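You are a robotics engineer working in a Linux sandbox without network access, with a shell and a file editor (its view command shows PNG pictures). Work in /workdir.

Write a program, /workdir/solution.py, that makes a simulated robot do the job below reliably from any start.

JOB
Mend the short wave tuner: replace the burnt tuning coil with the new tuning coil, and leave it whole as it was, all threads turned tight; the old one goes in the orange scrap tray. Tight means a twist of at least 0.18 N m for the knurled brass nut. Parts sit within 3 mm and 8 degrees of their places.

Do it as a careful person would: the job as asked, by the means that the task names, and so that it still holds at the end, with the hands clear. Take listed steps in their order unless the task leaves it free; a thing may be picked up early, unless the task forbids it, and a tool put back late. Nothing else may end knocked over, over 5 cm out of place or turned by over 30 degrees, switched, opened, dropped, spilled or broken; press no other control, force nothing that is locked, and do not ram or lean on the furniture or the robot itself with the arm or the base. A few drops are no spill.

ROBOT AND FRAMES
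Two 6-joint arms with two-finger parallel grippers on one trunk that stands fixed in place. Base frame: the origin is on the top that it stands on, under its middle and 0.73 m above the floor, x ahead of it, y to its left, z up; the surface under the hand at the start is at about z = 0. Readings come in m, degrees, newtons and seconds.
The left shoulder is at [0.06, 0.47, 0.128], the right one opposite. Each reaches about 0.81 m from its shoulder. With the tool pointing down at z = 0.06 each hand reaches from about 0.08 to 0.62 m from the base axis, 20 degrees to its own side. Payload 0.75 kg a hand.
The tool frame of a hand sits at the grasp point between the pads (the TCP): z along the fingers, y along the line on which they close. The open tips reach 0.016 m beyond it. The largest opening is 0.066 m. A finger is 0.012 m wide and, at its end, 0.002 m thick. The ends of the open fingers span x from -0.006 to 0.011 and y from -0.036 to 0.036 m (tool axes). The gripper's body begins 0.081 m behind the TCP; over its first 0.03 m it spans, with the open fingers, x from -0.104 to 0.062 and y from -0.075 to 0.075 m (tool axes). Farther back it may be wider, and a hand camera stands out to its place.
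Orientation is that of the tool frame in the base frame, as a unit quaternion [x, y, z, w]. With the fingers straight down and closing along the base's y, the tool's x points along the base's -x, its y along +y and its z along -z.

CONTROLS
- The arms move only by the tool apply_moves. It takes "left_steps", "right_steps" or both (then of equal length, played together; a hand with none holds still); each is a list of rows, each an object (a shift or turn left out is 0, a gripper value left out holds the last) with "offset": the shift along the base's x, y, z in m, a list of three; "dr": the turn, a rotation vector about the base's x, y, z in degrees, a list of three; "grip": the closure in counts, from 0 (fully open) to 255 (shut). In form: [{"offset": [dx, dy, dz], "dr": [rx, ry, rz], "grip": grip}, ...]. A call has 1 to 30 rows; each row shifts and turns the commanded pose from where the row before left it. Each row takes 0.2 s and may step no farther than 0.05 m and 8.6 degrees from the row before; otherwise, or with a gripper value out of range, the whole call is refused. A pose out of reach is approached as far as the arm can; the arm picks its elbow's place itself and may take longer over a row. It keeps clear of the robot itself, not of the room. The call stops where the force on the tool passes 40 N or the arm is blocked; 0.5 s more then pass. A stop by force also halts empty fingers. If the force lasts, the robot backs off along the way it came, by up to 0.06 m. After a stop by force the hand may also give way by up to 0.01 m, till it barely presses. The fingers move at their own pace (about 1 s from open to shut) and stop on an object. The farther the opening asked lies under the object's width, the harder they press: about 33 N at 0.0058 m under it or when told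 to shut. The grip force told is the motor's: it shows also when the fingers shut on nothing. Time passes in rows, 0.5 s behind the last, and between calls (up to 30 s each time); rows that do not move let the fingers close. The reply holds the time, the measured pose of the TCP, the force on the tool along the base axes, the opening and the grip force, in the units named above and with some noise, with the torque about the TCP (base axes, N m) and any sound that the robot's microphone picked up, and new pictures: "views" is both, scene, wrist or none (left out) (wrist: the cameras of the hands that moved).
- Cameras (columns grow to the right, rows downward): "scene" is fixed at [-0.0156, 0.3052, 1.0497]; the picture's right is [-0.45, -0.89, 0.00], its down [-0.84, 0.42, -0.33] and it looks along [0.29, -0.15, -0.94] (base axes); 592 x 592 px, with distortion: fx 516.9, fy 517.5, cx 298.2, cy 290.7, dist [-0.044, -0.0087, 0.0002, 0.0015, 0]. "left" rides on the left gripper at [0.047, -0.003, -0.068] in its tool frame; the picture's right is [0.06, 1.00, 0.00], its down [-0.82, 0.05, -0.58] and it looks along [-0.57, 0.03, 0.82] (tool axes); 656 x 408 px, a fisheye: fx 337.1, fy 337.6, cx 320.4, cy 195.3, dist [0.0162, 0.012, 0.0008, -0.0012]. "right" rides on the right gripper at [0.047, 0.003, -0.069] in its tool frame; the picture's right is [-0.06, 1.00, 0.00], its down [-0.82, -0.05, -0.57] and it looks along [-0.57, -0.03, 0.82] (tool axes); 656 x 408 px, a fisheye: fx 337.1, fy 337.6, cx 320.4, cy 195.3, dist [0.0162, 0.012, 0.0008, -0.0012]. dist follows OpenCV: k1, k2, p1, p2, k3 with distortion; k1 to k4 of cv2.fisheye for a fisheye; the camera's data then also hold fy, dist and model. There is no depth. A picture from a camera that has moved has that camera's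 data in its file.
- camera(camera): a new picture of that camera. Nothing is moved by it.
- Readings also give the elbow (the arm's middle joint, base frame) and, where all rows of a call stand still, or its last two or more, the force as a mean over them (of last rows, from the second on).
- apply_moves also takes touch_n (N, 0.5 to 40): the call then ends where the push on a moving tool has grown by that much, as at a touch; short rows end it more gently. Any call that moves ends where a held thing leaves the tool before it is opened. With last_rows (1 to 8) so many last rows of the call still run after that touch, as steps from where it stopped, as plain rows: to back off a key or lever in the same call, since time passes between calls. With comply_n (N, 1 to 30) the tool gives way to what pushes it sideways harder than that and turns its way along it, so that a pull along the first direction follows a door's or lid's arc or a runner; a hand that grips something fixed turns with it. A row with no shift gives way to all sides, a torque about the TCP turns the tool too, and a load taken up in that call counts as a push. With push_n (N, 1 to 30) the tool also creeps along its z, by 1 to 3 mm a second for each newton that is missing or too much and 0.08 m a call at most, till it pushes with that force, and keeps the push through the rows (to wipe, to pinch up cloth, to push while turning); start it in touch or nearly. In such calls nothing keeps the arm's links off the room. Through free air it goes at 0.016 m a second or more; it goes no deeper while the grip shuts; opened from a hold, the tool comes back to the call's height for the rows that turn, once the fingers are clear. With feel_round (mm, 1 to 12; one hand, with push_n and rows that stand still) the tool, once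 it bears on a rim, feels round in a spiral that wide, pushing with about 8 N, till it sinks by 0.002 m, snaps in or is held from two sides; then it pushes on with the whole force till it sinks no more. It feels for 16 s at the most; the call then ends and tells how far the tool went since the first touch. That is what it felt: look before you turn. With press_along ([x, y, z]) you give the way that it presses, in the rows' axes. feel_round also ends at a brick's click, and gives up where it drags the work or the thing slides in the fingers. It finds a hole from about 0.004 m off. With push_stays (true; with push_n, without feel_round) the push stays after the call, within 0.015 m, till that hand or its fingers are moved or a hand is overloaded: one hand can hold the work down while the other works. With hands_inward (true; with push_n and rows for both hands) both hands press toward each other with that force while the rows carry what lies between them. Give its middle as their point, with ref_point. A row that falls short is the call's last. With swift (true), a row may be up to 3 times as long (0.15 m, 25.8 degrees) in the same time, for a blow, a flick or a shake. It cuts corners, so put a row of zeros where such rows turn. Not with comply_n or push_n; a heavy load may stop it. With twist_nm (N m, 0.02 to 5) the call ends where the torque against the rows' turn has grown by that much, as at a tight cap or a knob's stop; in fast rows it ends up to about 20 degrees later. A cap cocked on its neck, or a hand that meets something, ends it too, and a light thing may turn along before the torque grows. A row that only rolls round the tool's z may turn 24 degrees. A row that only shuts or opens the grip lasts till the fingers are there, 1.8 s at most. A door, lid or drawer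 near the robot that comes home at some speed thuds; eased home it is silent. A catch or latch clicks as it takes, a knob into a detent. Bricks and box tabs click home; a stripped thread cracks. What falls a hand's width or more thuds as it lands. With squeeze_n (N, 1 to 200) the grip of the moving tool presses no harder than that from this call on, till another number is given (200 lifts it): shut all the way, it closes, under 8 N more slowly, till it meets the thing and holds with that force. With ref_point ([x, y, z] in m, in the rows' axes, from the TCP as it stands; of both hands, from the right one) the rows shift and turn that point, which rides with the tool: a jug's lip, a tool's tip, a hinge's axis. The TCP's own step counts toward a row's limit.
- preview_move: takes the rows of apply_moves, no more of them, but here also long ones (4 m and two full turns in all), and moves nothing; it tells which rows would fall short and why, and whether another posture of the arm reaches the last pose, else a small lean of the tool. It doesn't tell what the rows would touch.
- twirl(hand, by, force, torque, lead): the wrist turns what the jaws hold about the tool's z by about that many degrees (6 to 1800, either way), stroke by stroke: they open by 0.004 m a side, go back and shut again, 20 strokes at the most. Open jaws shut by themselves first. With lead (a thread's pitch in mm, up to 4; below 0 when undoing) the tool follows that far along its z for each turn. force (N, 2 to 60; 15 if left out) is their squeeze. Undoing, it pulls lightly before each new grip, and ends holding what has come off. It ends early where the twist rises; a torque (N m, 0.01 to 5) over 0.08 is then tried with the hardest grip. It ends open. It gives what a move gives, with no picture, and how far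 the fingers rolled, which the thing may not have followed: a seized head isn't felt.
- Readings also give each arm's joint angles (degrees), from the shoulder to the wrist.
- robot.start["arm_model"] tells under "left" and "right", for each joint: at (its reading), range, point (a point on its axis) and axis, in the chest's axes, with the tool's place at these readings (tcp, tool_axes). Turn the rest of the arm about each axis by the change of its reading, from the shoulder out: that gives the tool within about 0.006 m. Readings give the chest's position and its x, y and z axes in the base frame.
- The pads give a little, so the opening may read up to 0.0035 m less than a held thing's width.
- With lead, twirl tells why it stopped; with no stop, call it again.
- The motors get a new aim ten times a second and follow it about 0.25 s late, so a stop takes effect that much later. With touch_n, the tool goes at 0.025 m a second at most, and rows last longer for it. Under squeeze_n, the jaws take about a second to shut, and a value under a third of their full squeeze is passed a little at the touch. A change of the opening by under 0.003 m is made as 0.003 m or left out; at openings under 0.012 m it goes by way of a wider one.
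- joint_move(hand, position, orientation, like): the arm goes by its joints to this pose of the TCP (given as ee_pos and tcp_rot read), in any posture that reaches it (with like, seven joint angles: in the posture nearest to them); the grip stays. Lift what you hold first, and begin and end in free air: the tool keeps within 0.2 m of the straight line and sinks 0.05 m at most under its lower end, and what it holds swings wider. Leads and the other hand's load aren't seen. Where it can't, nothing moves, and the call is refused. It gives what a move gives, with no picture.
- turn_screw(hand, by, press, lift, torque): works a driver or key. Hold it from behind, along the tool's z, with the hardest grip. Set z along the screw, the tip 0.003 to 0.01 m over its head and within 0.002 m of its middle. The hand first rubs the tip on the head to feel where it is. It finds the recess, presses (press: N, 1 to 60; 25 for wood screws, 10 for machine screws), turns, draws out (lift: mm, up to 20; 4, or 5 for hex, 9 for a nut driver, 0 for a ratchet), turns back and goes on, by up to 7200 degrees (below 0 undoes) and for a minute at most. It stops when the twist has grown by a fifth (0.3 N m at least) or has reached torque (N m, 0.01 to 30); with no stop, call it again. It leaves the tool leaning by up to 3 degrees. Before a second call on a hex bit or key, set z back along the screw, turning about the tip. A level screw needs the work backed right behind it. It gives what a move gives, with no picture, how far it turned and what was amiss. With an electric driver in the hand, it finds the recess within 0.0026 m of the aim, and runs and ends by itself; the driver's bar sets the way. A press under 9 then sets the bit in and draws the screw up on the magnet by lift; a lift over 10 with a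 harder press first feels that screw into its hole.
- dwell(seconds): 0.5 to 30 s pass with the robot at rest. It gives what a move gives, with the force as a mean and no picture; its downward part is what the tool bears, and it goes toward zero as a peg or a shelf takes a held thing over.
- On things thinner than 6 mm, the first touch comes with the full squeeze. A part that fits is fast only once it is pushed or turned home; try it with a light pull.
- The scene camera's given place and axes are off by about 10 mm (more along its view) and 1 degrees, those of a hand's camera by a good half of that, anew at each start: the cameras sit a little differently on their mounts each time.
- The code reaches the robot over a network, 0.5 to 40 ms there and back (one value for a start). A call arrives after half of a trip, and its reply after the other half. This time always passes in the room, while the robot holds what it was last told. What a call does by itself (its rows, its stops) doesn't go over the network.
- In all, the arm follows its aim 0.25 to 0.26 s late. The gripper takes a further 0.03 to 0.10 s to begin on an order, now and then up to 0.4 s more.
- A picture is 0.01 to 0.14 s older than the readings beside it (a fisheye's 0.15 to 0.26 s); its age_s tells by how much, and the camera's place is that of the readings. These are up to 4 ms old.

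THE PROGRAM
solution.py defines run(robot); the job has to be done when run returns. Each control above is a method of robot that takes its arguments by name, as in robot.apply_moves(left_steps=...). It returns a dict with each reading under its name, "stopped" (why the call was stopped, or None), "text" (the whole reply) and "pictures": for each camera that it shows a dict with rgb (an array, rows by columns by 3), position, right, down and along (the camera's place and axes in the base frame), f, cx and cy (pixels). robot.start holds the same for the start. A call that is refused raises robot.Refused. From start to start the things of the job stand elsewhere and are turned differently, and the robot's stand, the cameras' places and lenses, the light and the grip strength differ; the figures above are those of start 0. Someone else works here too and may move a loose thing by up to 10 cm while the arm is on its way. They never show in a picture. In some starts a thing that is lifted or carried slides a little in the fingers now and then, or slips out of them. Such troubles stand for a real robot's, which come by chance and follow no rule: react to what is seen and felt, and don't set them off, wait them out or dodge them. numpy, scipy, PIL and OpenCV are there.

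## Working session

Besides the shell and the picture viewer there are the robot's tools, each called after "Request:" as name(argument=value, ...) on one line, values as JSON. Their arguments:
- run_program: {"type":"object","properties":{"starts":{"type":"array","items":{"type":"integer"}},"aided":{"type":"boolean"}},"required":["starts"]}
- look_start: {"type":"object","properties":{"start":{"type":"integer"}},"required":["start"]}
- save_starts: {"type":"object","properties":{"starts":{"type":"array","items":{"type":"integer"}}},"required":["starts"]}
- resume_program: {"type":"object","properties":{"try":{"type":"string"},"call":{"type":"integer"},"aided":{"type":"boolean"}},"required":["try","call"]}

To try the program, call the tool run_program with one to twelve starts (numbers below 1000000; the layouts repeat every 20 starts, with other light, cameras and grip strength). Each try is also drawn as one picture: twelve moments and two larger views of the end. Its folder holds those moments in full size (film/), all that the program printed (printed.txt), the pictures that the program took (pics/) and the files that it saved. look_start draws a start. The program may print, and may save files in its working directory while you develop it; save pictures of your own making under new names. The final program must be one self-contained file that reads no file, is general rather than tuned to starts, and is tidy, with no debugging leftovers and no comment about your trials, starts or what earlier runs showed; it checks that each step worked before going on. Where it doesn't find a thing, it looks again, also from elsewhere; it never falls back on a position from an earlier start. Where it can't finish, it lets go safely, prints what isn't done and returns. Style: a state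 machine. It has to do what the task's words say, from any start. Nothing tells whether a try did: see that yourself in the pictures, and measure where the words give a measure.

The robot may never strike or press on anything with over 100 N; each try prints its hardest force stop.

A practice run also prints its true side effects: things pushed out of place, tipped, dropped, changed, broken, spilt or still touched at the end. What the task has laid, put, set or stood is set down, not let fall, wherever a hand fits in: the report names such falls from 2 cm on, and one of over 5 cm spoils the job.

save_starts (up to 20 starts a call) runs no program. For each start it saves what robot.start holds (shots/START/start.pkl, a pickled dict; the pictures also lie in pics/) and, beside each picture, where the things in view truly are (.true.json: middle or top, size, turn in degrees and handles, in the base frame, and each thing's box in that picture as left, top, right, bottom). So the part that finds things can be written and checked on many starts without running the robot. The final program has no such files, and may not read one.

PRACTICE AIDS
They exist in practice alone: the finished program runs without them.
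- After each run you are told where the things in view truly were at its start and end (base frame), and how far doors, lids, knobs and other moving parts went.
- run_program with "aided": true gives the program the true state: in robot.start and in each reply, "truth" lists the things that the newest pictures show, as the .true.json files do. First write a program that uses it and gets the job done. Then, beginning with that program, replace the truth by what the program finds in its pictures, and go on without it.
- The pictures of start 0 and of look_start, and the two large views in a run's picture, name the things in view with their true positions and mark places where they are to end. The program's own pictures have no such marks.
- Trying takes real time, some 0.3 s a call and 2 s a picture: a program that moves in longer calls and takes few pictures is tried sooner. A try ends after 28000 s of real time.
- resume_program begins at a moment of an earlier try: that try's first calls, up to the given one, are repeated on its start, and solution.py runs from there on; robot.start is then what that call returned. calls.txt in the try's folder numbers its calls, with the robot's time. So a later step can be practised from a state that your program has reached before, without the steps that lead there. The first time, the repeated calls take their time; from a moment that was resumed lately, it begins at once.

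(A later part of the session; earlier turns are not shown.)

View /workdir/runs/049_start1034/film.png

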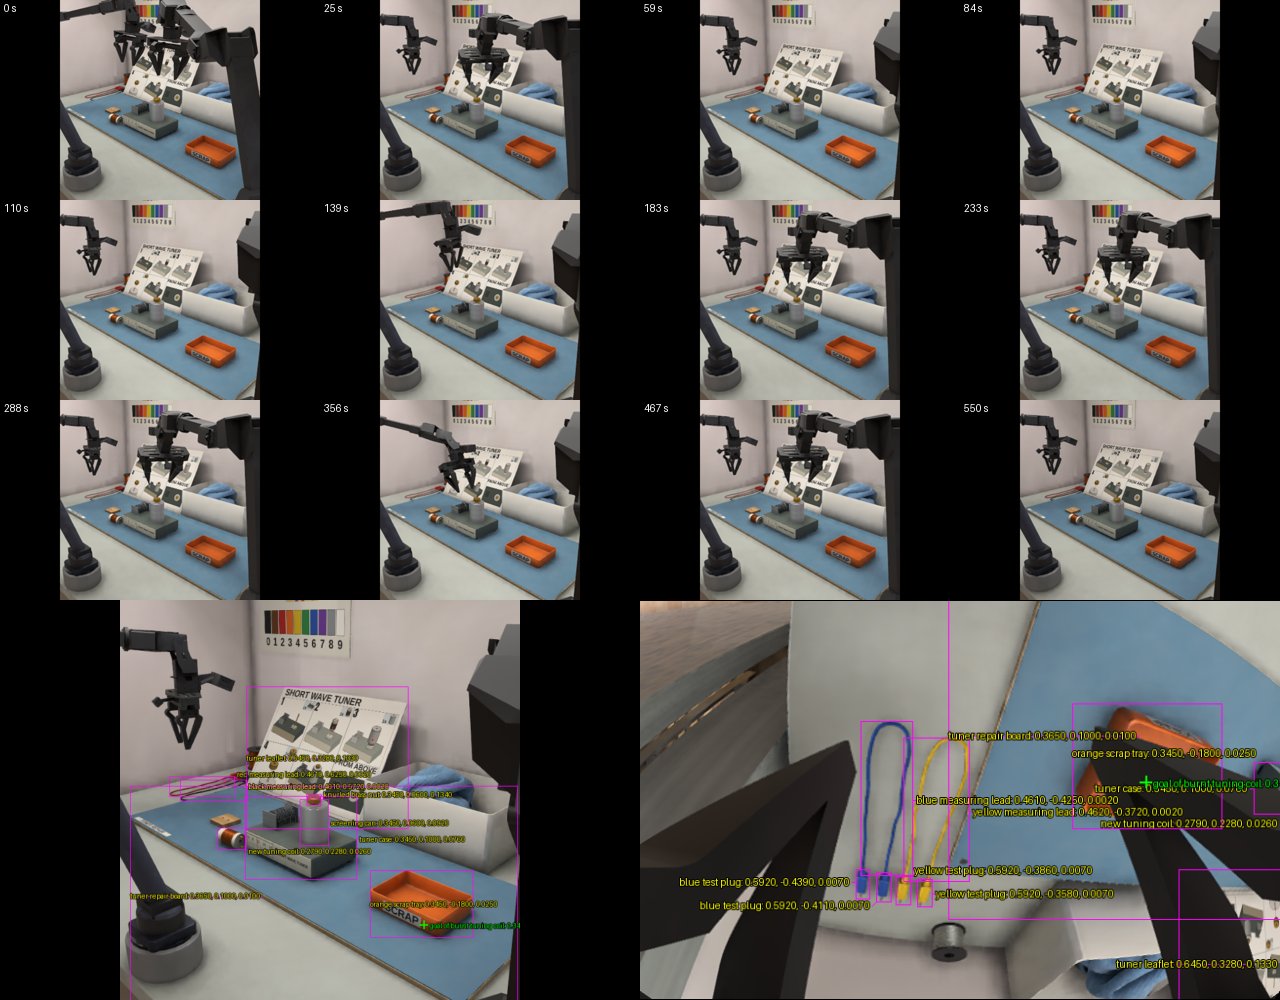

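```bash
cd /workdir && sed -n 1,420p solution.py
```

```text
"""Mend the short wave tuner: change its burnt tuning coil for the new one.

The hand cameras measure everything against the tuner itself, which also tells
how far each arm truly is from its readings.  A state machine then takes off
the nut, the can and the burnt coil, and puts on the new coil, the can and the
nut.  Lengths are in metres, angles in radians unless a name says otherwise.
"""
from collections import namedtuple
from functools import partial
from itertools import islice, product

import cv2
import numpy as np
from scipy.linalg import block_diag
from scipy.ndimage import gaussian_filter1d
from scipy.spatial.distance import cdist
from scipy.spatial.transform import Rotation

MM = 0.001
DEG = np.pi / 180
X, Y, Z = np.eye(3)


class Trouble(Exception):
    """A step did not work out."""


class NoWay(Trouble):
    """An arm has no free way to a pose, and has not set out."""


# ---------------------------------------------------------------- geometry

def turn(vector):
    return cv2.Rodrigues(np.asarray(vector, float))[0]


def turn_of(matrix):
    return Rotation.from_matrix(matrix).as_rotvec()


def norm(v):
    return np.linalg.norm(v, axis=-1)


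def unit(v):
    return v / np.maximum(norm(v), 1e-12)[..., None]


def cross(a, b):
    return a[..., [1, 2, 0]] * b[..., [2, 0, 1]] - a[..., [2, 0, 1]] * b[..., [1, 2, 0]]


def heading(v):
    return np.arctan2(v[1], v[0])


def level(angle):
    return np.array([np.cos(angle), np.sin(angle), 0.0])


def wrap(angle, period=2 * np.pi):
    return (angle + period / 2) % period - period / 2


def swing(a, b):
    """The shortest turn that takes direction a to direction b."""
    axis = cross(a, b)
    return turn(unit(axis) * np.arctan2(norm(axis), a @ b))


class Pose:
    """A place and a turn; pose @ other chains poses or carries points."""

    def __init__(self, p=(0, 0, 0), R=np.eye(3)):
        self.p, self.R = np.array(p, float), R

    def __matmul__(self, other):
        if isinstance(other, Pose):
            return Pose(self.p + self.R @ other.p, self.R @ other.R)
        return np.asarray(other) @ self.R.T + self.p

    def __add__(self, shift):
        return Pose(self.p + shift, self.R)

    def __sub__(self, shift):
        return Pose(self.p - shift, self.R)

    def change_from(self, other):
        return np.r_[self.p - other.p, turn_of(self.R @ other.R.T)]

    def moved(self, change):
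        return Pose(self.p + change[:3], turn(change[3:]) @ self.R)

    def inv(self):
        return Pose(-self.R.T @ self.p, self.R.T)

    @property
    def axis(self):
        return self.R[:, 2]


def upright(p, yaw=0.0):
    return Pose(p, turn(Z * yaw))


def pointing(p, yaw, lean=0.0):
    """A tool pose, fingers down, whose camera looks to `yaw`; `lean` lifts the tips that way."""
    return Pose(p, turn(Z * yaw) @ turn(-Y * lean) @ np.diag([-1.0, 1.0, -1.0]))


def lever(arm):
    """How a small shift and turn about one point read at another point, `arm` away."""
    matrix = np.eye(6)
    matrix[:3, 3:] = cross(np.eye(3), arm).T
    return matrix


def spread(shift, angle):
    """Covariance of a pose from its standard deviations."""
    return np.diag(np.r_[np.broadcast_to(shift, 3), np.broadcast_to(angle, 3)] ** 2)


# ---------------------------------------------------------------- the arms

JOINTS = [0, 1, 3, 4, 5, 6]
SHOULDER, WRIST, ALL_JOINTS = 1, [3, 4, 5], [0, 1, 2, 3, 4, 5]
STRETCHED = 16 * DEG
OPENING, LIGHT_PUSH, LIGHT_PULL = 0.066, 4.5, 7.0
STIFFNESS = np.array([43.0, 265.0, 227.0, 10.0, 37.0, 10.4])
FRICTION_BAND = np.array([0.27, 0.6, 0.39, 0.15, 0.15, 0.35]) * DEG
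# Joint zeros, shift of the arm's foot, give of shoulder and elbow, camera shift and turn.
ERROR_SIZES = np.r_[np.array([1.2, 1.0, 1.2, 3.0, 2.0, 3.0]) * DEG, [4 * MM] * 3, [0.005] * 2,
                    4 * MM, 4 * MM, 7 * MM, [0.4 * DEG] * 3]


class Arm:
    """Kinematics of one arm, with the errors of its readings as far as they are known.

    `q` holds the joint readings and `aim` the commanded joints.  They differ by
    the arm's droop and by a slack that friction keeps within `band` of `bias`.
    """

    def __init__(self, name, start):
        model, chest = start["arm_model"][name], np.array(start["chest position"])
        self.name = name
        self.zero = np.array(model["at"])[JOINTS] * DEG
        self.limits = np.array(model["range"])[JOINTS] * DEG
        self.points = np.array(model["point"])[JOINTS] + chest
        self.axes = unit(np.array(model["axis"])[JOINTS])
        self.tcp = Pose(model["tcp"] + chest, Rotation.from_matrix(np.transpose(model["tool_axes"])).as_matrix())
        self.shoulder = self.points[1]
        self.side = np.sign(self.shoulder[1])
        self.clockwise = np.sign(self.axes[5] @ self.tcp.axis)
        self.errors = np.zeros(len(ERROR_SIZES))
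        self.bias, self.band = np.zeros(6), FRICTION_BAND.copy()
        self.held, self.knows_aim = None, True
        self.read(start)
        self.given_mount = self.chain(self.q)[0].inv() @ camera_pose(start["pictures"][name])
        self.aim = self.q + self.droop(self.q)
        aimed, _, axes = self.chain(self.aim)
        off_plumb = pointing(aimed.p, 0.0).change_from(aimed)[3:]
        if norm(off_plumb) < 2 * DEG:
            self.aim += self.band * (np.linalg.pinv(axes.T * self.band) @ off_plumb)

    @property
    def rolled(self):
        return self.clockwise * self.q[5]

    def spans(self, part):
        return abs(self.width - 2 * part.radius + 1 * MM) < 4 * MM

    def check_hold(self):
        if self.held and not self.spans(self.held.part):
            raise Trouble(f"the {self.held.part.name} has left the fingers")

    def read(self, reply):
        key = self.name + "_"
        pose = Pose(reply[key + "ee_pos"], Rotation.from_quat(reply[key + "tcp_rot"]).as_matrix())
        coarse = np.array(reply[key + "joint angles"])[JOINTS] * DEG
        at, joints, axes = self.chain(coarse)
        weights = np.r_[[1 / (0.1 * MM)] * 3, [1 / (0.05 * DEG)] * 3]
        rows = self.jacobian(at.p, joints, axes) * weights[:, None]
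        self.q = coarse + np.linalg.solve(rows.T @ rows + np.eye(6) / (0.04 * DEG) ** 2,
                                          rows.T @ (weights * pose.change_from(at)))
        self.width = reply[key + "gripper_width"]
        wrench, by_shoulder = np.r_[reply[key + "wrist_force"], reply[key + "ft_torque"]], rows[:, SHOULDER] / weights
        self.upthrust = wrench @ by_shoulder / by_shoulder[2]
        self.twist = -wrench[3:] @ pose.axis

    def chain(self, q):
        """The tool's pose as read at joint angles q, with each joint's place and axis."""
        R, t, joints, axes = np.eye(3), np.zeros(3), [], []
        for point, axis, angle in zip(self.points, self.axes, q - self.zero):
            joints.append(R @ point + t)
            axes.append(R @ axis)
            R = R @ turn(axis * angle)
            t = joints[-1] - R @ point
        return Pose(t, R) @ self.tcp, np.array(joints), np.array(axes)

    @staticmethod
    def jacobian(point, joints, axes):
        return np.vstack([cross(axes, point - joints).T, axes.T])

    def true_chain(self, q):
        angles = q + self.errors[:6]
        angles[1:3] += self.errors[9:11] * (q - self.zero)[1:3]
        pose, joints, axes = self.chain(angles)
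        return pose + self.errors[6:9], joints + self.errors[6:9], axes

    @property
    def tool(self):
        return self.true_chain(self.q)[0]

    @property
    def mount(self):
        return self.given_mount.moved(self.errors[11:])

    @property
    def slack(self):
        return self.aim - self.q - self.droop(self.q) - self.bias

    def droop(self, q):
        """How far the command has to lead the joints to carry the arm's own weight."""
        tool, joints, axes = self.chain(q)
        torques = np.zeros(6)
        for count, point, weight in ((2, joints[2], 8.2), (3, joints[4], 6.5), (6, tool @ (-0.1 * Z), 1.2)):
            torques[:count] += weight * cross(axes, point - joints)[:count, 2]
        return torques / STIFFNESS

    def strain(self, force, point=np.zeros(3)):
        """How far the command has to lead the joints for the tool's `point` to exert `force`."""
        tool, joints, axes = self.chain(self.q)
        return self.jacobian(tool @ point, joints, axes)[:3].T @ force / STIFFNESS

    def learn(self, way):
        """Takes the friction's bias and band from the end of a free move, in which the joints last went `way`."""
        surprise = np.clip(self.slack - way * self.band, -0.6 * DEG, 0.6 * DEG) * np.abs(way)
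        self.bias = self.bias + 0.35 * surprise
        self.band = np.clip(self.band + 0.15 * way * surprise, 0.5 * FRICTION_BAND, 2.5 * FRICTION_BAND)

    def sensitivity(self, q, point):
        """How each error moves a pose at `point` that rides with the camera."""
        tool, joints, axes = self.true_chain(q)
        by_joint = self.jacobian(point, joints, axes)
        by_mount = lever(point - tool @ self.mount.p) @ np.kron(np.eye(2), tool.R)
        return np.hstack([by_joint, np.eye(6)[:, :3], (by_joint * (q - self.zero))[:, 1:3], by_mount])

    def solve(self, pose, seed, chain=None):
        """Joint readings near `seed` that truly put the tool at `pose`, or None."""
        q = seed.copy()
        for _ in range(15):
            at, joints, axes = (chain or self.true_chain)(q)
            miss = pose.change_from(at)
            if np.abs(miss).max() < 2e-5:
                return q
            rows = self.jacobian(at.p, joints, axes)
            step = np.linalg.solve(rows.T @ rows + 1e-5 * np.eye(6), rows.T @ miss)
            q += step * min(1, 0.5 / np.abs(step).max())
        return None

    def posture(self, pose):
        """Joint readings for `pose` with the elbow up and a positive wrist bend, or None."""
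        wrist = pose @ (self.tcp.inv() @ self.points[4])
        if norm(wrist - self.shoulder) > norm(np.diff(self.points[[1, 2, 4]], axis=0)).sum() - 2 * MM:
            return None
        swung = wrap(heading(wrist - self.shoulder) - heading(self.points[4] - self.shoulder))
        q = np.array([self.zero[0] + swung * self.axes[0, 2], 0, 90 * DEG, 0, 90 * DEG, 0])
        for _ in range(5):
            _, joints, axes = self.true_chain(q)
            step = np.linalg.lstsq(self.jacobian(joints[4], joints, axes)[:3, :3], wrist - joints[4], rcond=None)[0]
            q[:3] += step * min(1, 0.6 / max(np.abs(step).max(), 1e-9))
        at, _, axes = self.true_chain(q)
        q[3] = np.arctan2(cross(at.axis, pose.axis) @ axes[3], at.axis @ pose.axis)
        q[4] = np.arccos(np.clip(axes[3] @ pose.axis, -1, 1))
        at, _, axes = self.true_chain(q)
        q[5] = turn_of(swing(pose.axis, at.axis) @ pose.R @ at.R.T) @ axes[5]
        q = self.solve(pose, q)
        if q is not None:
            q[[3, 5]] = wrap(q[[3, 5]])
        return q

    def postures(self, poses):
        """Postures for a row of nearby poses, up to the first that is out of reach."""
        found = [self.posture(poses[0])]
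        for pose in poses[1:]:
            if self.ease(found[-1]) > 0:
                found.append(self.solve(pose, found[-1]))
        return found

    def ease(self, q):
        """How far posture q is from joint limits, a stretched or folded elbow and a straight wrist."""
        if q is None:
            return -np.inf
        return min((q - self.limits[:, 0]).min(), (self.limits[:, 1] - q).min(),
                   (q[2] - STRETCHED) / 2, 153 * DEG - q[2], q[4] - 10 * DEG, 130 * DEG - abs(q[3]))

    def line(self, goal, q):
        """Postures along the straight line from posture q to the true pose `goal`, or None."""
        here = self.true_chain(q)[0]
        change = goal.change_from(here)
        count = int(max(norm(change[:3]) / 0.012, norm(change[3:]) / (5 * DEG))) + 1
        path = []
        for k in range(1, count + 1):
            q = self.solve(here.moved(change * k / count), q)
            if q is None or (q < self.limits[:, 0]).any() or (q > self.limits[:, 1]).any():
                return None
            path.append(q)
        return path


class Robot:
    """The robot's calls, with moves in true places and the joints' friction allowed for."""

    def __init__(self, link):
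        self.link = link
        self.left, self.right = Arm("left", link.start), Arm("right", link.start)
        self.arms = (self.left, self.right)
        self.at_rest, self.heard = True, ""

    def other(self, arm):
        return self.right if arm is self.left else self.left

    def call(self, name, **arguments):
        reply = getattr(self.link, name)(**arguments)
        if "left_ee_pos" in reply:
            for arm in self.arms:
                arm.read(reply)
        self.at_rest, self.heard = name in ("dwell", "camera"), str(reply.get("heard"))
        return reply

    def picture(self, arm):
        if not self.at_rest:
            self.call("dwell", seconds=0.6)
        arm.check_hold()
        return self.call("camera", camera=arm.name)["pictures"][arm.name]

    def grip(self, arm, width, squeeze=200):
        counts = int(round(255 * (1 - np.clip(width / OPENING, 0, 1))))
        self.call("apply_moves", **{arm.name + "_steps": [{"grip": counts}]}, squeeze_n=squeeze)

    def command(self, arm, aims):
        """Plays one row for each commanded posture; tells whether all of them ran."""
        poses = [arm.chain(q)[0] for q in [arm.aim] + list(aims)]
        rows = [b.change_from(a) for a, b in zip(poses, poses[1:])]
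        steps = [{"offset": row[:3].tolist(), "dr": (row[3:] / DEG).tolist()} for row in rows]
        replies = (self.call("apply_moves", **{arm.name + "_steps": steps[first:first + 30]})
                   for first in range(0, len(steps), 30))
        done = not any(reply["stopped"] or "out of reach" in reply["text"] for reply in replies)
        arm.aim = aims[-1] if done else arm.q + 0.7 * arm.droop(arm.q)
        arm.knows_aim &= done
        arm.check_hold()
        return done

    def reset_aim(self, arm):
        """Makes the commanded pose exactly what it is taken to be, which a stop leaves in doubt."""
        pose, arm.knows_aim = arm.chain(arm.aim)[0], True
        self.call("joint_move", hand=arm.name, position=pose.p.tolist(), like=np.insert(arm.aim / DEG, 2, 0).tolist(),
                  orientation=Rotation.from_matrix(pose.R).as_quat().tolist())

    def bend_elbow(self, arm):
        """Draws in a stretched arm by its joints; led along a line, its elbow might bend the wrong way."""
        q = arm.q + (45 * DEG - arm.q[2]) * np.array([0, -0.55, 1, 0, -0.45, 0])
        arm.aim = q + arm.droop(q)
        self.reset_aim(arm)

    def shift_aim(self, arm, change, rows):
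        return self.command(arm, np.linspace(arm.aim, arm.aim + change, rows + 1)[1:])

    def follow(self, arm, path, pace=0.03, free=True):
        """Goes through the postures of `path`, at about `pace` metres a row."""
        slack, aims = arm.slack, [arm.aim]
        for last, q in zip([arm.q] + list(path), path):
            way = np.sign(q - last) * (np.abs(q - last) > 0.02 * DEG)
            slack = np.where(way, way * arm.band, np.clip(slack, -arm.band / 2, arm.band / 2))
            aims.append(q + arm.droop(q) + arm.bias + slack)
        aims = np.array(aims)
        poses = [arm.chain(q)[0] for q in aims]
        changes = np.array([b.change_from(a) for a, b in zip(poses, poses[1:])])
        costs = np.max([norm(changes[:, :3]) / pace, norm(changes[:, 3:]) / min(7 * DEG, 5 * pace),
                        np.abs(np.diff(aims, axis=0)).max(1) / (7 * DEG)], axis=0)
        marks = np.r_[0, np.cumsum(costs + 1e-9)]
        speeds = np.r_[0.5, np.ones(int(np.ceil(marks[-1]))), 0.4]
        stops = np.cumsum(speeds) / speeds.sum() * marks[-1]
        done = self.command(arm, np.transpose([np.interp(stops, marks, column) for column in aims.T]))
        if done and free:
            arm.learn(way)
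        return done

    def go(self, arm, goal, pace=0.02, free=True):
        path = arm.line(goal, arm.q)
        if path is None or not self.follow(arm, path, pace, free):
            raise Trouble(f"the {arm.name} hand did not get where it had to go")

    def settle(self, arm, goal, across, height, angle, point=np.zeros(3)):
        """Corrects the pose at the tool's `point`, by the light wrist joints where they suffice.

        The joints stick and slip, so the tolerances are widened as the attempts go on.
        """
        tolerance = np.array([across, across, height, angle, angle, angle])
        for leeway in np.r_[np.ones(3), np.linspace(1, 3, 10)]:
            tool, joints, axes = arm.true_chain(arm.q)
            miss = np.r_[goal @ point - tool @ point, goal.change_from(tool)[3:]] / tolerance
            if max(norm(miss[:2]), np.abs(miss[2:]).max()) < leeway:
                return
            rows = arm.jacobian(tool @ point, joints, axes) / tolerance[:, None]
            for chosen in (WRIST, [0] + WRIST, [0, 2] + WRIST, ALL_JOINTS):
                step = np.zeros(6)
                step[chosen] = np.linalg.lstsq(rows[:, chosen], miss, rcond=None)[0]
                if np.abs(miss - rows @ step).max() < 0.75:
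                    break
            self.follow(arm, [arm.q + step])

    def exert(self, arm, force, point=np.zeros(3), rows=4):
        """Leans the command so that the tool, where it is, exerts about `force`."""
        strain = arm.strain(force, point)
        friction = arm.band * np.clip(strain / (0.3 * arm.band), -1, 1)
        return self.shift_aim(arm, strain + friction - arm.slack, rows)

    def feel(self, arm, rise, point=np.zeros(3)):
```

```bash
cd /workdir && wc -l dev/p*.py && grep -n "not where it was" dev/p*.py && cat dev/p5_survey.py
```

```text
   123 dev/p1_geometry.py
   322 dev/p2_arm.py
   276 dev/p3_vision.py
   361 dev/p4_things.py
   105 dev/p5_survey.py
    94 dev/p6_room.py
   283 dev/p7_bench.py
   382 dev/p8_hands.py
   380 dev/p9_job.py
    13 dev/plot.py
  2339 total
dev/p8_hands.py:123:                    raise Trouble("the tuner is not where it was")
dev/p8_hands.py:236:            raise Trouble(f"the {part.name} is not where it was")
dev/p8_hands.py:355:            raise Trouble("the tuner is not where it was")
# ---------------------------------------------------------------- calibration

PICTURE_NOISE = spread(0.2 * MM, 0.06 * DEG)


class Survey:
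    """A Kalman filter for where the tuner stands and how far the arms' readings are off."""

    def __init__(self, robot):
        self.robot = robot
        self.tuner, self.knows_tuner = Pose(), False
        self.last_posture = {arm: arm.q for arm in robot.arms}
        self.start_over()

    def start_over(self):
        """Drops all that has been learnt about the arms."""
        for arm in self.robot.arms:
            arm.errors = np.zeros(len(ERROR_SIZES))
        self.covariance = np.diag(np.r_[ERROR_SIZES, ERROR_SIZES, 15 * MM, 15 * MM, 3 * DEG] ** 2)
        self.known_mounts = set()

    def own(self, arm):
        first = len(ERROR_SIZES) * self.robot.arms.index(arm)
        return np.arange(first, first + len(ERROR_SIZES))

    def loosen(self, shift=3 * MM, angle=2 * DEG):
        """Allows for the tuner having been moved."""
        self.covariance[-3:, -3:] += np.diag([shift, shift, angle]) ** 2

    def slopes(self, view, point, of_fingers=False):
        """How the unknowns move a sighted pose away from where it is expected."""
        rows = np.zeros((6, len(self.covariance)))
        rows[:, self.own(view.arm)] = view.arm.sensitivity(view.q, point)
        if of_fingers:
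            rows[:, self.own(view.arm)[:-6]] = 0
        else:
            rows[[0, 1, 5], [-3, -2, -1]] = -1
        return rows

    def note(self, view, found, of_fingers=False):
        """Takes in one sighting, unless it is far from all that is known."""
        to_camera = lever(found.pose.p - view.pose.p)
        noise = np.linalg.inv(found.information / 3 + np.eye(6)) + to_camera @ PICTURE_NOISE @ to_camera.T
        relative, taken = view.pose.inv() @ found.pose, np.zeros(len(self.covariance))
        for attempt in range(3):
            seen = view.pose @ relative
            rows = self.slopes(view, seen.p, of_fingers)
            miss = (view.tool if of_fingers else self.tuner).change_from(seen) + rows @ taken
            weight = np.linalg.inv(rows @ self.covariance @ rows.T + noise)
            if attempt == 0 and miss @ weight @ miss > 60:
                return False
            gain = self.covariance @ rows.T @ weight
            step, taken = gain @ miss - taken, gain @ miss
            for arm in self.robot.arms:
                arm.errors = arm.errors + step[self.own(arm)]
            self.tuner = self.tuner.moved(np.r_[step[-3:-1], 0, 0, 0, step[-1]])
            view.place()
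        self.covariance -= gain @ rows @ self.covariance
        self.covariance = (self.covariance + self.covariance.T) / 2
        return True

    def see_fingers(self, view):
        """Measures where the camera sits on its hand, if both fingers show clearly."""
        x, y, z = view.tool.R.T * 2 * MM
        view.hidden[:] = 0
        found = best_fit(view, fingers(view.width), [view.tool + z * k for k in range(-12, 13, 2)], grid(x, y, 9),
                         2 * MM, spread(6 * MM, 0.5 * DEG))
        if found.share > 0.7 and self.note(view, found, of_fingers=True):
            self.known_mounts.add(view.arm)
        view.place()

    def doubt(self, view, point):
        """Covariance of the tuner's pose, at `point`, as this view's camera would see it."""
        rows = self.slopes(view, point)
        rows[:, -3:] = lever(point - self.tuner.p) @ rows[:, -3:]
        return rows @ self.covariance @ rows.T

    def drift(self, view):
        """Allows for the readings' errors changing a little with the posture."""
        drifting = self.own(view.arm)[:9]
        travel = min(norm(view.q - self.last_posture[view.arm]), 2.0)
        self.covariance[drifting, drifting] += travel * (0.03 * ERROR_SIZES[:9]) ** 2
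        self.last_posture[view.arm] = view.q

    def see_tuner(self, view, outline):
        """Fits the tuner's outline near its known place and takes in the result."""
        doubt = 4 * self.doubt(view, self.tuner.p) + spread(1 * MM, 0.4 * DEG)
        found = fit(view, outline, self.tuner, doubt, view.reach(self.tuner.p + Z * DECK, doubt))
        return found.found >= 25 and found.share > 0.45 and self.note(view, found)

    def find_tuner(self, view, outline):
        """Searches the whole view for the tuner and takes it to stand where it shows."""
        guesses = [guess for pixel in patches(view, TUNER, is_case)[:3] for guess in TUNER.rests(view, pixel, 0.0)]
        if self.knows_tuner:
            guesses = [guess for guess in guesses if guess.R[:, 0] @ self.tuner.R[:, 0] > 0.3]
        if not guesses:
            return False
        found = search(view, TUNER, outline, guesses, 4 * self.doubt(view, guesses[0].p) + TUNER.doubt)
        if found.found < 70 or found.share < 0.5:
            return False
        self.tuner, self.knows_tuner = upright(found.pose.p * [1, 1, 0], heading(found.pose.R[:, 0])), True
        self.loosen(0.05, 20 * DEG)
        return self.note(view, found)
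```

```bash
cd /workdir && cat dev/p7_bench.py
```

```text
# ---------------------------------------------------------------- the bench

Hold = namedtuple("Hold", "part grasp")
# How the can may hang, by its top from the rod's tip or by its mouth from the coil: the place of its top in mm,
# its lean in degrees, and the step in which the lean's heading is tried.
HANGING_CAN = [((0, 0, 143), 0, 360), ((8, 0, 143), 10, 45), ((17, 0, 140), 18, 30), ((37, 0, 163), 32, 30),
               ((51, 0, 156), 47, 15)]


def load_pose(arm):
    return arm.tool @ arm.held.grasp.inv()


def convincing(found):
    return found.found >= 28 and found.share > 0.5


def plausible(found):
    return found.found >= 22 and found.share > (0.3 if found.found >= 50 else 0.4)


def likelier(expected, other):
    """The fit at the expected place, unless the other is clearly better."""
    return other if other.share > expected.share + 0.1 and other.found > expected.found else expected


def right_way_round(view, part, outline, found, doubt):
    """The fit as it is, unless the part's two ends show clearly that it is the other way round."""
    flipped = part.flipped(found.pose)
    other = fit(view, outline, flipped, doubt, view.reach(flipped.p, spread(2 * MM, 0)))
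    return other if part.is_reversed(view, found, other) else found


class Bench:
    """What is known of the things on the board, and how pictures keep it up to date."""

    def __init__(self, robot):
        self.survey = Survey(robot)
        self.on_rod = {part: part.home for part in (BURNT, CAN, NUT)}
        self.places, self.gains = {}, {}
        self.robot_posts = [Cylinder(Pose(arm.shoulder), 0.08, -1, 0.03) for arm in robot.arms]
        self.robot_posts.append(Cylinder(Pose(), 0.08, 0, 1))
        self.board = np.array([[np.inf, np.inf], [-np.inf, -np.inf]])

    @property
    def tuner(self):
        return self.survey.tuner

    def pose_of(self, thing):
        return self.tuner + Z * self.on_rod[thing] if thing in self.on_rod else self.places.get(thing)

    def floor(self, places):
        """The height of the board, or of the bench in front of it."""
        return BOARD_TOP * (places[..., 0] > self.board[0, 0])

    def is_on_rod(self, pose):
        return norm((pose.p - self.tuner.p)[:2]) < 9 * MM and pose.axis[2] > 0.9

    def hangs_on_rod(self, part, pose):
        """Whether it is the can, come down over the rod but with its hole beside the tip."""
        tip = self.tuner.p + Z * ROD_TOP
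        return part is CAN and pose.axis[2] > 0.55 and distance(CAN.solid(pose), tip[None])[0] < 3 * MM

    def is_round_rod(self, part, pose):
        return self.is_on_rod(pose) or self.hangs_on_rod(part, pose)

    def is_home(self, part, within=1.5 * MM):
        return abs(self.on_rod.get(part, np.inf) - part.home) < within

    def is_in_tray(self, part):
        if part not in self.places or TRAY not in self.places:
            return False
        middle = self.places[TRAY].inv() @ part.middle(self.places[part])
        return bool(((middle > TRAY.low) & (middle < TRAY.high))[:2].all())

    def is_parked(self, part):
        if part not in self.places:
            return False
        middle = self.tuner.inv() @ part.middle(self.places[part])
        return norm(middle[:2] - PARKING[part]).min() < 0.02

    def forget(self, thing):
        self.on_rod.pop(thing, None)
        self.places.pop(thing, None)

    def note(self, thing, pose):
        self.forget(thing)
        if isinstance(thing, Part) and self.is_on_rod(pose) and not self.hangs_on_rod(thing, pose):
            self.on_rod[thing] = max(pose.p[2], thing.home)
        elif isinstance(thing, Part):
            self.places[thing] = pose + Z * max(0, self.floor(thing.middle(pose)) - thing.surface(pose)[:, 2].min())
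        else:
            self.places[thing] = upright(pose.p * [1, 1, 0], heading(pose.R[:, 0]))

    def tuner_solids(self, without):
        """The tuner with all that is on its rod."""
        return ([TUNER.solid(self.tuner), Box(self.tuner, *CAPACITOR), Cylinder(self.tuner, ROD_RADIUS, 0, ROD_TOP)]
                + [part.solid(self.pose_of(part)) for part in self.on_rod if part is not without])

    def solids(self, without=None):
        """All that an arm must not touch.  The things behind the board count as a stepped wall.

        The wall at the bench's left end counts as nearer than it is, for the upper arm stands out behind the elbow.
        """
        near, far = min(self.board[0, 0], 0.25), np.clip(self.board[1, 0], 0.45, 0.8)
        left = max(0.55, self.tuner.p[1] + 0.64 if self.survey.knows_tuner else 0)
        solids = [Box(Pose(), -np.ones(3), np.array([1, 1, 0])),
                  Box(Pose(X * near), np.array([-3 * MM, -1, -1]), np.array([1, 1, BOARD_TOP])), *self.robot_posts,
                  Box(Pose(X * far), np.array([0, -1, 0]), np.array([1, 1, 0.15])),
                  Box(Pose(X * far), np.array([0.07, -1, 0]), np.array([1, 1, 0.28])),
                  Box(Pose(Y * left), np.array([-1, 0, 0]), np.ones(3))]
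        if self.survey.knows_tuner:
            solids += self.tuner_solids(without)
        for thing, pose in self.places.items():
            if thing is TRAY:
                for low, high in zip(TRAY.low + [[0, 0, 0], [0, 0, 0], [0, 0, 0], [0.096, 0, 0], [0, 0.126, 0]],
                                     TRAY.high - [[0, 0, 0.026], [0.096, 0, 0], [0, 0.126, 0], [0, 0, 0], [0, 0, 0]]):
                    solids.append(Box(pose, low, high))
            elif thing is not without:
                solids.append(thing.solid(pose))
        return solids

    def tuner_outline(self, eye):
        edges, top = TUNER.outline(eye), max([0.07, *self.on_rod.values()])
        if top < ROD_TOP - 6 * MM and not any(self.hangs_on_rod(*placed) for placed in self.places.items()):
            return edges + rod_outline(eye, top + 2 * MM)
        if self.is_home(CAN):
            edges.append(ring(CAN.radius, CAN.home, pale_edge))
        if self.is_home(NUT, 0.7 * MM):
            edges.append(half_ring(eye, NUT.radius, NUT.home, ends(is_brass), False, 40))
        return edges

    def view(self, picture, arm):
        view = View(picture, arm, self.gains.get(arm))
        self.gains[arm] = view.gain
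        self.survey.drift(view)
        if arm not in self.survey.known_mounts and arm.width > OPENING - 4 * MM:
            self.survey.see_fingers(view)
        return view

    def see_tuner(self, view):
        """Looks for the tuner where it was, then allows for a nudge, then searches the view."""
        survey = self.survey
        if survey.knows_tuner:
            if survey.see_tuner(view, self.tuner_outline):
                return True
            survey.loosen(6 * MM, 3 * DEG)
            if survey.see_tuner(view, self.tuner_outline):
                return True
        return survey.find_tuner(view, self.tuner_outline)

    def see_board(self, view):
        mask = (is_board(cv2.blur(view.image, (5, 5))) & (view.hidden == 0)).astype(np.uint8)
        count, labels, stats, _ = cv2.connectedComponentsWithStats(cv2.erode(mask, np.ones((3, 3), np.uint8)))
        if count > 1 and stats[1:, 4].max() > 12000:
            pixels = np.argwhere(labels == 1 + stats[1:, 4].argmax())[::11, ::-1].astype(float)
            points = view.at_height(pixels, BOARD_TOP)
            near = points[norm(points - view.pose.p) < 1.8 * view.pose.p[2], :2]
            if len(near) > 100:
                low, high = np.percentile(near, [0.3, 99.7], axis=0)
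                self.board = np.array([np.minimum(self.board[0], low), np.maximum(self.board[1], high)])

    def see_hold(self, view):
        """Measures how the held part sits between the fingers, in which it may have slid or swung."""
        part, grasp = view.arm.held
        grip = grasp.inv() @ part.grip_point(grasp)
        to_base = np.kron(np.eye(2), view.tool.R) @ lever(grasp.inv().p - grip)
        doubt = to_base @ spread(np.array([2, 0.7, 2]) * MM, np.array([0.8, 4, 0.8]) * DEG) @ to_base.T
        found = as_before = fit(view, part.held_outline, load_pose(view.arm), doubt, 12)
        if found.share < 0.7:
            guesses = [view.tool @ Pose(grip, turn(Y * angle)) @ Pose(-grip) @ grasp.inv()
                       for angle in np.arange(-56, 57, 8) * DEG]
            shifts = grid(view.tool.R[:, 0] * 2.5 * MM, view.tool.axis * 2.5 * MM, int(part.length / (8 * MM)) + 2)
            found = likelier(found, best_fit(view, part.held_outline, guesses, shifts, 2.5 * MM, doubt))
        if part in (NUT, NEW):
            found = right_way_round(view, part, part.held_outline, found, doubt)
        if convincing(found):
            view.arm.held = Hold(part, found.pose.inv() @ view.tool)
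        view.cover(part.surface(load_pose(view.arm)))
        return convincing(found) or plausible(as_before)

    def fit_on_rod(self, view, part):
        doubt = self.survey.doubt(view, self.pose_of(part).p) + spread([0.4 * MM, 0.4 * MM, 3 * MM], 1 * DEG)
        heights = np.arange(part.home, ROD_TOP + part.mouth + 2 * MM, 2 * MM)
        return best_fit(view, part.outline, [self.tuner + Z * z for z in heights], np.zeros((1, 3)), 2 * MM, doubt)

    def fit_hanging_can(self, view):
        guesses = [Pose(self.tuner.p, turn(Z * way * DEG)) @ Pose(np.array(top) * MM, turn(Y * lean * DEG))
                   for top, lean, step in HANGING_CAN for way in range(0, 360, step)]
        return search(view, CAN, CAN.outline, guesses, spread(6 * MM, 6 * DEG), partial(self.hangs_on_rod, CAN))

    def fit_in_place(self, view, thing):
        pose = self.places[thing]
        found = fit(view, thing.outline, pose, thing.doubt, view.reach(pose.p, spread(2 * MM, 0)))
        return found if found.share > 0.7 else likelier(found, search(view, thing, thing.outline, [pose], thing.doubt))

    def could_show(self, view, thing, pose):
        """Whether a thing could be at `pose`, clear of the tuner, and would be in plain sight there."""
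        if not self.may_be_at(thing, pose.p):
            return False
        if isinstance(thing, Block):
            return True
        if self.is_on_rod(pose):
            return pose.p[2] > thing.home - 6 * MM
        if view.shows(view.project(thing.surface(pose))).mean() < 0.75:
            return False
        inner = min(thing.radius, thing.length / 2)
        core = pose @ np.linspace(-Z * inner, Z * (inner - thing.length), 4)
        sight = np.linspace(thing.middle(pose), view.pose.p, 80)
        return all(distance(solid, core).min() > inner - 6 * MM and distance(solid, sight).min() > 3 * MM
                   for solid in self.tuner_solids(thing))

    def see(self, view, thing):
        """The thing's pose as this view shows it, at its known place or else within a push of it; or None."""
        found = (self.fit_on_rod(view, thing) if thing in self.on_rod
                 else self.fit_in_place(view, thing) if thing in self.places else NO_FIT)
        others = [NO_FIT]
        if not convincing(found):
            others.append(search(view, thing, thing.outline, list(self.guesses(view, thing)), thing.doubt,
                                 lambda pose: self.could_show(view, thing, pose)))
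        if thing is CAN and found.share < 0.7 and self.may_be_at(CAN, self.tuner.p):
            others.append(self.fit_hanging_can(view))
        other = max(others, key=merit)
        if convincing(other) and merit(other) > (29 if thing is CAN else 20):
            found = likelier(found, other)
        if found.found and isinstance(thing, Part) and not self.is_round_rod(thing, found.pose):
            found = right_way_round(view, thing, thing.outline, found, thing.doubt)
        if not plausible(found):
            return None
        self.note(thing, found.pose)
        return self.places.get(thing, found.pose)

    def refresh(self, view, without=None):
        """Looks again at the loose things whose places are in the view."""
        for thing, pose in list(self.places.items()):
            in_view = view.shows(view.project(pose.p), hiding=thing is not TRAY)
            if thing is not without and in_view and norm(pose.p - view.pose.p) < 0.4:
                self.see(view, thing)

    def guesses(self, view, thing):
        """Poses on the board, on the tuner's deck, on the can and on the rod that would suit the view."""
        ledges = []
        if isinstance(thing, Part):
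            yield from (self.tuner + Z * z for z in np.arange(thing.home, ROD_TOP + thing.mouth + 2 * MM, 5 * MM))
            ledges.append((TUNER.solid(self.tuner), DECK))
        if thing is NUT and CAN in self.on_rod:
            ledges.append((CAN.solid(self.pose_of(CAN)), self.on_rod[CAN]))
        pixels = []
        for colour, most in zip(thing.colours, (12, 4)):
            pixels += [pixel for pixel in patches(view, thing, colour)
                       if self.may_be_at(thing, view.at_height(pixel, 0.04))][:most]
        for pixel in pixels:
            yield from thing.rests(view, pixel, self.floor(view.at_height(pixel, 2 * BOARD_TOP)))
            for solid, top in ledges:
                yield from (pose for pose in thing.rests(view, pixel, top)
                            if distance(solid, thing.middle(pose)[None] * [1, 1, 0] + Z * top)[0] < 5 * MM)

    def may_be_at(self, thing, place):
        known = self.pose_of(thing)
        if known is not None and norm((place - known.p)[:2]) > 0.16:
            return False
        return bool(((place[:2] > self.board[0] - [0.27, 0.15]) & (place[:2] < self.board[1] + [-0.01, 0.15])).all())

    def free_spots(self, part, spots):
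        """Those of the spots round the tuner that are level and have room for the part."""
        spots = self.tuner @ np.c_[spots, np.zeros(len(spots))]
        spots[:, 2] = self.floor(spots)
        room = max(part.radius, part.length / 2)
        on_board = ((spots[:, :2] > self.board[0] + room) & (spots[:, :2] < self.board[1] - room)).all(1)
        before_board = (spots[:, 0] < self.board[0, 0] - room - 0.01) & (norm(spots) > 0.195)
        gaps = np.min([distance(solid, spots + Z * 8 * MM) for solid in self.solids(part)[2:]], axis=0)
        return spots[(on_board | before_board) & (gaps > room + 0.018)]


# Places to put parts aside, in the tuner's frame.  The nut goes on the bench, as the board gives under the work.
PARKING = {NUT: [(-0.185, -0.08), (-0.185, 0.08), (-0.185, -0.14), (-0.185, 0.14), (-0.185, -0.21), (-0.185, 0.21),
                 (-0.22, -0.15), (-0.22, 0.15), (-0.105, 0.06), (-0.105, -0.06)],
           CAN: [(-0.1, -0.125), (-0.1, 0.19), (-0.105, -0.09), (-0.105, 0.16), (-0.105, -0.19), (0.115, -0.10),
                 (0.12, 0.06)]}
SPARE_ROOM = [(-0.06, 0.22), (-0.03, -0.115), (0.0, 0.2), (0.04, -0.115), (-0.08, 0.3), (-0.1, -0.125), (0.08, 0.22),
              (0.0, 0.36), (0.11, -0.14), (0.09, 0.32), (-0.11, 0.12)]
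```

```bash
cd /workdir && cat dev/p3_vision.py
```

```text
# ---------------------------------------------------------------- pictures

BOARD_COLOUR = np.array([0.49, 0.645, 0.765], np.float32)
SWELLING = 0.4  # pixels
# A finger's outline from its far edge over the tip to its near edge; y counts from the pad.
FINGER = np.array([[-18.5, 4.74, -30], [-1.28, -0.14, 16.43], [8.83, 0.14, 17.11], [15.65, 18.3, -20]]) * MM

# Points on a thing's outline, the outline's direction, the way out of the thing, and a
# test of the colours inside and outside.
Edges = namedtuple("Edges", "points along outward test")
Fit = namedtuple("Fit", "pose information found share")
NO_FIT = Fit(None, None, 0, 0.0)


def camera_pose(picture):
    axes = np.transpose([picture["right"], picture["down"], picture["along"]])
    return Pose(picture["position"], Rotation.from_matrix(axes).as_matrix())


def blueness(colour):
    return (colour[..., 2] - colour[..., 0]) / (colour.sum(-1) + 0.05)


def greenness(colour):
    return (colour[..., 1] - (colour[..., 0] + colour[..., 2]) / 2) / (colour.sum(-1) + 0.05)


def brightness(colour):
    return colour.mean(-1)


def finger_outline(width, side):
    return (FINGER + Y * width / 2) * [1, side, 1]


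class View:
    """A hand camera's picture, balanced by the board's blue, and the camera's pose."""

    def __init__(self, picture, arm, gain=None):
        self.arm, self.q, self.width = arm, arm.q, arm.width
        self.focal = np.array([picture["f"], picture["fy"]])
        self.centre = np.array([picture["cx"], picture["cy"]])
        self.lens = np.r_[np.array(picture["dist"])[3::-1], 1]
        image = picture["rgb"].astype(np.float32) / 255
        self.size = np.array(image.shape[1::-1])
        self.gain = self.balance(image, gain)
        self.image = image * self.gain
        self.covered = np.zeros(image.shape[:2], np.uint8)
        self.place()

    @staticmethod
    def balance(image, before):
        colours = cv2.blur(image, (5, 5))[::3, ::3].reshape(-1, 3)
        blue = blueness(colours)
        least = max(0.05, 0.6 * np.percentile(blue, 95))
        board = colours[(blue > least) & (brightness(colours) > 0.25)]
        if before is not None and len(board) < 0.06 * len(colours):
            return before
        return BOARD_COLOUR / np.median(board, 0) if len(board) else np.ones(3, np.float32)

    def place(self):
        """Takes the camera's pose, and what the fingers hide, from the arm's calibration."""
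        self.tool = self.arm.true_chain(self.q)[0]
        self.pose = self.tool @ self.arm.mount
        self.hidden = self.covered.copy()
        for side in (1, -1):
            far, tip, near, back = self.tool @ finger_outline(self.width, side)
            shares = np.linspace(0, 1, 12)[:, None]
            far_edge, near_edge = tip + (far - tip) * 1.8 * shares[::-1], near + (back - near) * 1.75 * shares
            rim = self.project(np.vstack([far_edge, near_edge]))
            outer = 2 * self.size[0] * np.sign(rim[-1, 0] - rim[12, 0])
            rim = np.vstack([rim, rim[-1] + [outer, 0], rim[-1] + [outer, 2000], rim[0] + [0, 2000]])
            cv2.fillPoly(self.hidden, [rim.round().astype(np.int32)], 1)
        self.hidden = cv2.dilate(self.hidden, np.ones((7, 7), np.uint8))

    def cover(self, points):
        """Counts what lies behind the hull of these points as hidden."""
        cv2.fillConvexPoly(self.covered, cv2.convexHull(self.project(points).round().astype(np.int32)), 1)
        self.place()

    def uncover(self):
        self.covered[:] = 0
        self.place()

    def project(self, points):
        local = (points - self.pose.p) @ self.pose.R
        off_axis = norm(local[..., :2]) + 1e-12
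        angle = np.arctan2(off_axis, local[..., 2])
        radius = angle * np.polyval(self.lens, np.minimum(angle, 1.6) ** 2)
        return local[..., :2] * (radius / off_axis)[..., None] * self.focal + self.centre

    def rays(self, pixels):
        flat = (pixels - self.centre) / self.focal
        radius = angle = norm(flat) + 1e-12
        for _ in range(6):
            angle = radius / np.polyval(self.lens, angle ** 2)
        local = np.concatenate([flat * (np.sin(angle) / radius)[..., None], np.cos(angle)[..., None]], -1)
        return local @ self.pose.R.T

    def at_height(self, pixels, z):
        rays = self.rays(pixels)
        return self.pose.p + rays * ((z - self.pose.p[2]) / np.minimum(rays[..., 2], -0.02))[..., None]

    def reach(self, point, doubt):
        """How many pixels a search has to cover for a thing at `point` with this covariance."""
        return max(7.0, 1.5 * np.sqrt(np.trace(doubt[:3, :3])) * self.focal[0] / norm(point - self.pose.p))

    def shows(self, pixels, hiding=True):
        inside = ((pixels > 3) & (pixels < self.size - 4)).all(-1)
        if hiding:
            index = np.clip(pixels, 0, self.size - 1).astype(int)
            inside &= self.hidden[index[..., 1], index[..., 0]] == 0
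        return inside

    def colours(self, pixels):
        flat = np.asarray(pixels, np.float32).reshape(len(pixels), -1, 2)
        sampled = cv2.remap(self.image, flat, None, cv2.INTER_LINEAR, borderMode=cv2.BORDER_REPLICATE)
        return sampled.reshape(pixels.shape[:-1] + (3,))

    def crossings(self, pixels, normals, reach, test):
        """Offsets along the normals at which edges pass `test`; infinite where there is none."""
        offsets = np.arange(-reach - 3, reach + 3.01, 0.5)
        lines = pixels[:, None] + offsets[:, None] * normals[:, None]
        aside = 1.2 * (normals[:, ::-1] * [1, -1])[:, None]
        colours = (self.colours(lines - aside) + self.colours(lines) + self.colours(lines + aside)) / 3
        slope = norm(gaussian_filter1d(colours, 1.5, axis=1, order=1))
        before, after = np.roll(slope, 1, 1), np.roll(slope, -1, 1)
        peaks = (slope >= before) & (slope > after) & (slope > 0.008) & (np.abs(offsets) <= reach)
        peaks &= slope > 0.6 * cv2.dilate(slope, np.ones((1, 11), np.uint8))
        peaks &= test(np.roll(colours, 5, 1), np.roll(colours, -5, 1))
        finer = 0.25 * (before - after) / np.minimum(before - 2 * slope + after, -1e-9)
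        return np.where(peaks, offsets + finer, np.inf)


def measure(view, outline, pose, reach):
    """For each outline point in sight: how a move or a swelling shifts it, and the edges near it.

    Where an edge runs along the line of sight, its points crowd in the picture and are thinned out.
    """
    rows, offsets = [np.zeros((0, 7))], [np.zeros((0, int(4 * reach) + 13))]
    for edges in outline(pose.inv() @ view.pose.p):
        points = pose @ edges.points
        pixels = view.project(points)
        spacing = np.minimum(1, 2.5 * norm(cross(edges.along @ pose.R.T, unit(points - view.pose.p))))
        seen = view.shows(pixels) & (np.diff(np.cumsum(np.r_[0.5, spacing]) // 1) > 0)
        if not seen.any():
            continue
        points, pixels = points[seen], pixels[seen]
        slopes = np.stack([view.project(points + 1e-5 * e) - pixels for e in np.eye(3)], -1) / 1e-5
        along, outward = (np.einsum("nij,nj->ni", slopes, v[seen] @ pose.R.T) for v in (edges.along, edges.outward))
        normals = unit(along[:, ::-1] * [1, -1])
        normals *= np.sign((normals * outward).sum(1))[:, None]
        pull = np.einsum("ni,nij->nj", normals, slopes)
        rows.append(np.c_[pull, cross(points - pose.p, pull), np.ones(len(pull))])
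        offsets.append(view.crossings(pixels, normals, reach, edges.test))
    return np.vstack(rows), np.vstack(offsets)


def fit(view, outline, guess, doubt, reach):
    """The pose near `guess` (covariance `doubt`) at which an outline lies on the picture's edges.

    Blur and glare make things look a little larger or smaller; that swelling is fitted too.
    """
    pose, swelling, prior = guess, 0.0, block_diag(np.linalg.inv(doubt), SWELLING ** -2)
    for reach in [r for r in (48, 32, 20, 12, 7, 4) if r <= reach] + [3, 3]:
        rows, offsets = measure(view, outline, pose, reach)
        change, noise = np.r_[np.zeros(6), swelling], max(0.6, reach / 6)
        for scale in np.geomspace(reach * 0.7, max(0.8, reach / 5), 6):
            misses = offsets - (rows @ change)[:, None]
            misses = np.clip(misses[np.arange(len(rows)), np.abs(misses).argmin(1)], -1e3, 1e3)
            weights = 1 / (1 + (misses / scale) ** 2) ** 2 / noise ** 2
            information = rows.T @ (rows * weights[:, None])
            from_guess = np.r_[pose.change_from(guess), 0] + change
            change += np.linalg.solve(information + prior, rows.T @ (weights * misses) - prior @ from_guess)
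        pose, swelling = pose.moved(change[:6]), change[6]
    found = int((np.abs(misses) < 1.2).sum())
    lost = np.outer(information[6, :6], information[6, :6]) / (information + prior)[6, 6]
    return Fit(pose, information[:6, :6] - lost, found, found / max(len(rows), 1))


def match(view, outline, pose, shifts, depth):
    """Scores each shift of a thing from `pose` by the colours `depth` inside and outside its outline."""
    passed, shown = np.zeros(len(shifts)), np.full(len(shifts), 10)
    for edges in outline(pose.inv() @ view.pose.p):
        if len(edges.points):
            points = pose @ edges.points[::2]
            along, outward = edges.along[::2] @ pose.R.T, edges.outward[::2] @ pose.R.T
            across = unit(cross(along, points - view.pose.p))
            across *= depth * np.sign((across * outward).sum(1))[:, None]
            inside, outside = (view.project(points + side * across + shifts[:, None]) for side in (-1, 1))
            seen = view.shows(inside) & view.shows(outside)
            passed += (seen & edges.test(view.colours(inside), view.colours(outside))).sum(1)
            shown += seen.sum(1)
    return passed / shown


def merit(found):
    return found.found * found.share


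def best_fit(view, outline, guesses, shifts, depth, doubt, possible=bool):
    """The best possible fit from the most promising of the guesses, each tried at all shifts."""
    scores = [match(view, outline, guess, shifts, depth) for guess in guesses]
    ranked = sorted(zip(scores, guesses), key=lambda pair: -pair[0].max())
    starts = islice(filter(possible, (guess + shifts[score.argmax()] for score, guess in ranked)), 4)
    fits = [fit(view, outline, start, doubt, view.reach(start.p, spread(depth, 0))) for start in starts]
    return max((found for found in fits if possible(found.pose)), key=merit, default=NO_FIT)


def grid(u, v, count):
    steps = np.arange(-count, count + 1)
    return (steps[:, None, None] * u + steps[:, None] * v).reshape(-1, 3)


def segment(a, b, outward, test, step=4 * MM):
    count = max(2, int(norm(b - a) / step))
    points = a + (np.arange(count)[:, None] + 0.5) / count * (b - a)
    return Edges(points, np.tile(unit(b - a), (count, 1)), np.tile(outward, (count, 1)), test)


def ring(radius, z, test, count=48):
    angles = np.arange(count) * 2 * np.pi / count
    outward = np.stack([np.cos(angles), np.sin(angles), 0 * angles], 1)
    return Edges(radius * outward + Z * z, cross(Z, outward), outward, test)


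def only(edges, keep):
    return Edges(edges.points[keep], edges.along[keep], edges.outward[keep], edges.test)


def half_ring(eye, radius, z, test, near, count=48):
    """The half of a cylinder's rim that faces the eye, or the other half."""
    edges = ring(radius, z, test, count)
    facing = (unit(eye[:2] - edges.points[:, :2]) * edges.outward[:, :2]).sum(1)
    return only(edges, facing > 0.12 if near else facing < -0.12)


def flanks(eye, radius, low, high, test, step=2 * MM):
    """The two straight sides of a cylinder round the z axis."""
    if norm(eye[:2]) < 1.05 * radius:
        return []
    aside = np.arccos(radius / norm(eye[:2]))
    outwards = [level(heading(eye) + side * aside) for side in (1, -1)]
    return [segment(radius * o + Z * low, radius * o + Z * high, o, test, step) for o in outwards]


def seam(eye, radius, z, outward, test):
    """The visible half of a circle on a cylinder's side."""
    edges = half_ring(eye, radius, z, test, True)
    return edges._replace(outward=np.tile(outward, (len(edges.points), 1)))


def cylinder_outline(eye, radius, low, high, test, step=2 * MM):
    """The silhouette of a cylinder round the z axis: its top end, its bottom end and its sides."""
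    rims = [half_ring(eye, radius, z, test, False) if (eye[2] - z) * way > 0 else seam(eye, radius, z, way * Z, test)
            for z, way in ((high, 1), (low, -1))]
    return rims + flanks(eye, radius, low, high, test, step)


def box_outline(eye, low, high, rounding, test):
    """The silhouette of a box with rounded edges."""
    low, high, edges = low + rounding, high - rounding, []
    for k, s, t in product(range(3), (-1, 1), (-1, 1)):
        i, j = (k + 1) % 3, (k + 2) % 3
        a = low.copy()
        a[i], a[j] = (high if s > 0 else low)[i], (high if t > 0 else low)[j]
        sight = eye - a
        if (sight[i] * s > rounding) != (sight[j] * t > rounding):
            along = np.eye(3)[k]
            outward = unit(cross(along, sight))
            outward *= np.sign(outward[i] * s + outward[j] * t)
            a += rounding * outward
            edges.append(segment(a, a + along * (high - low), outward, test))
    return edges
```

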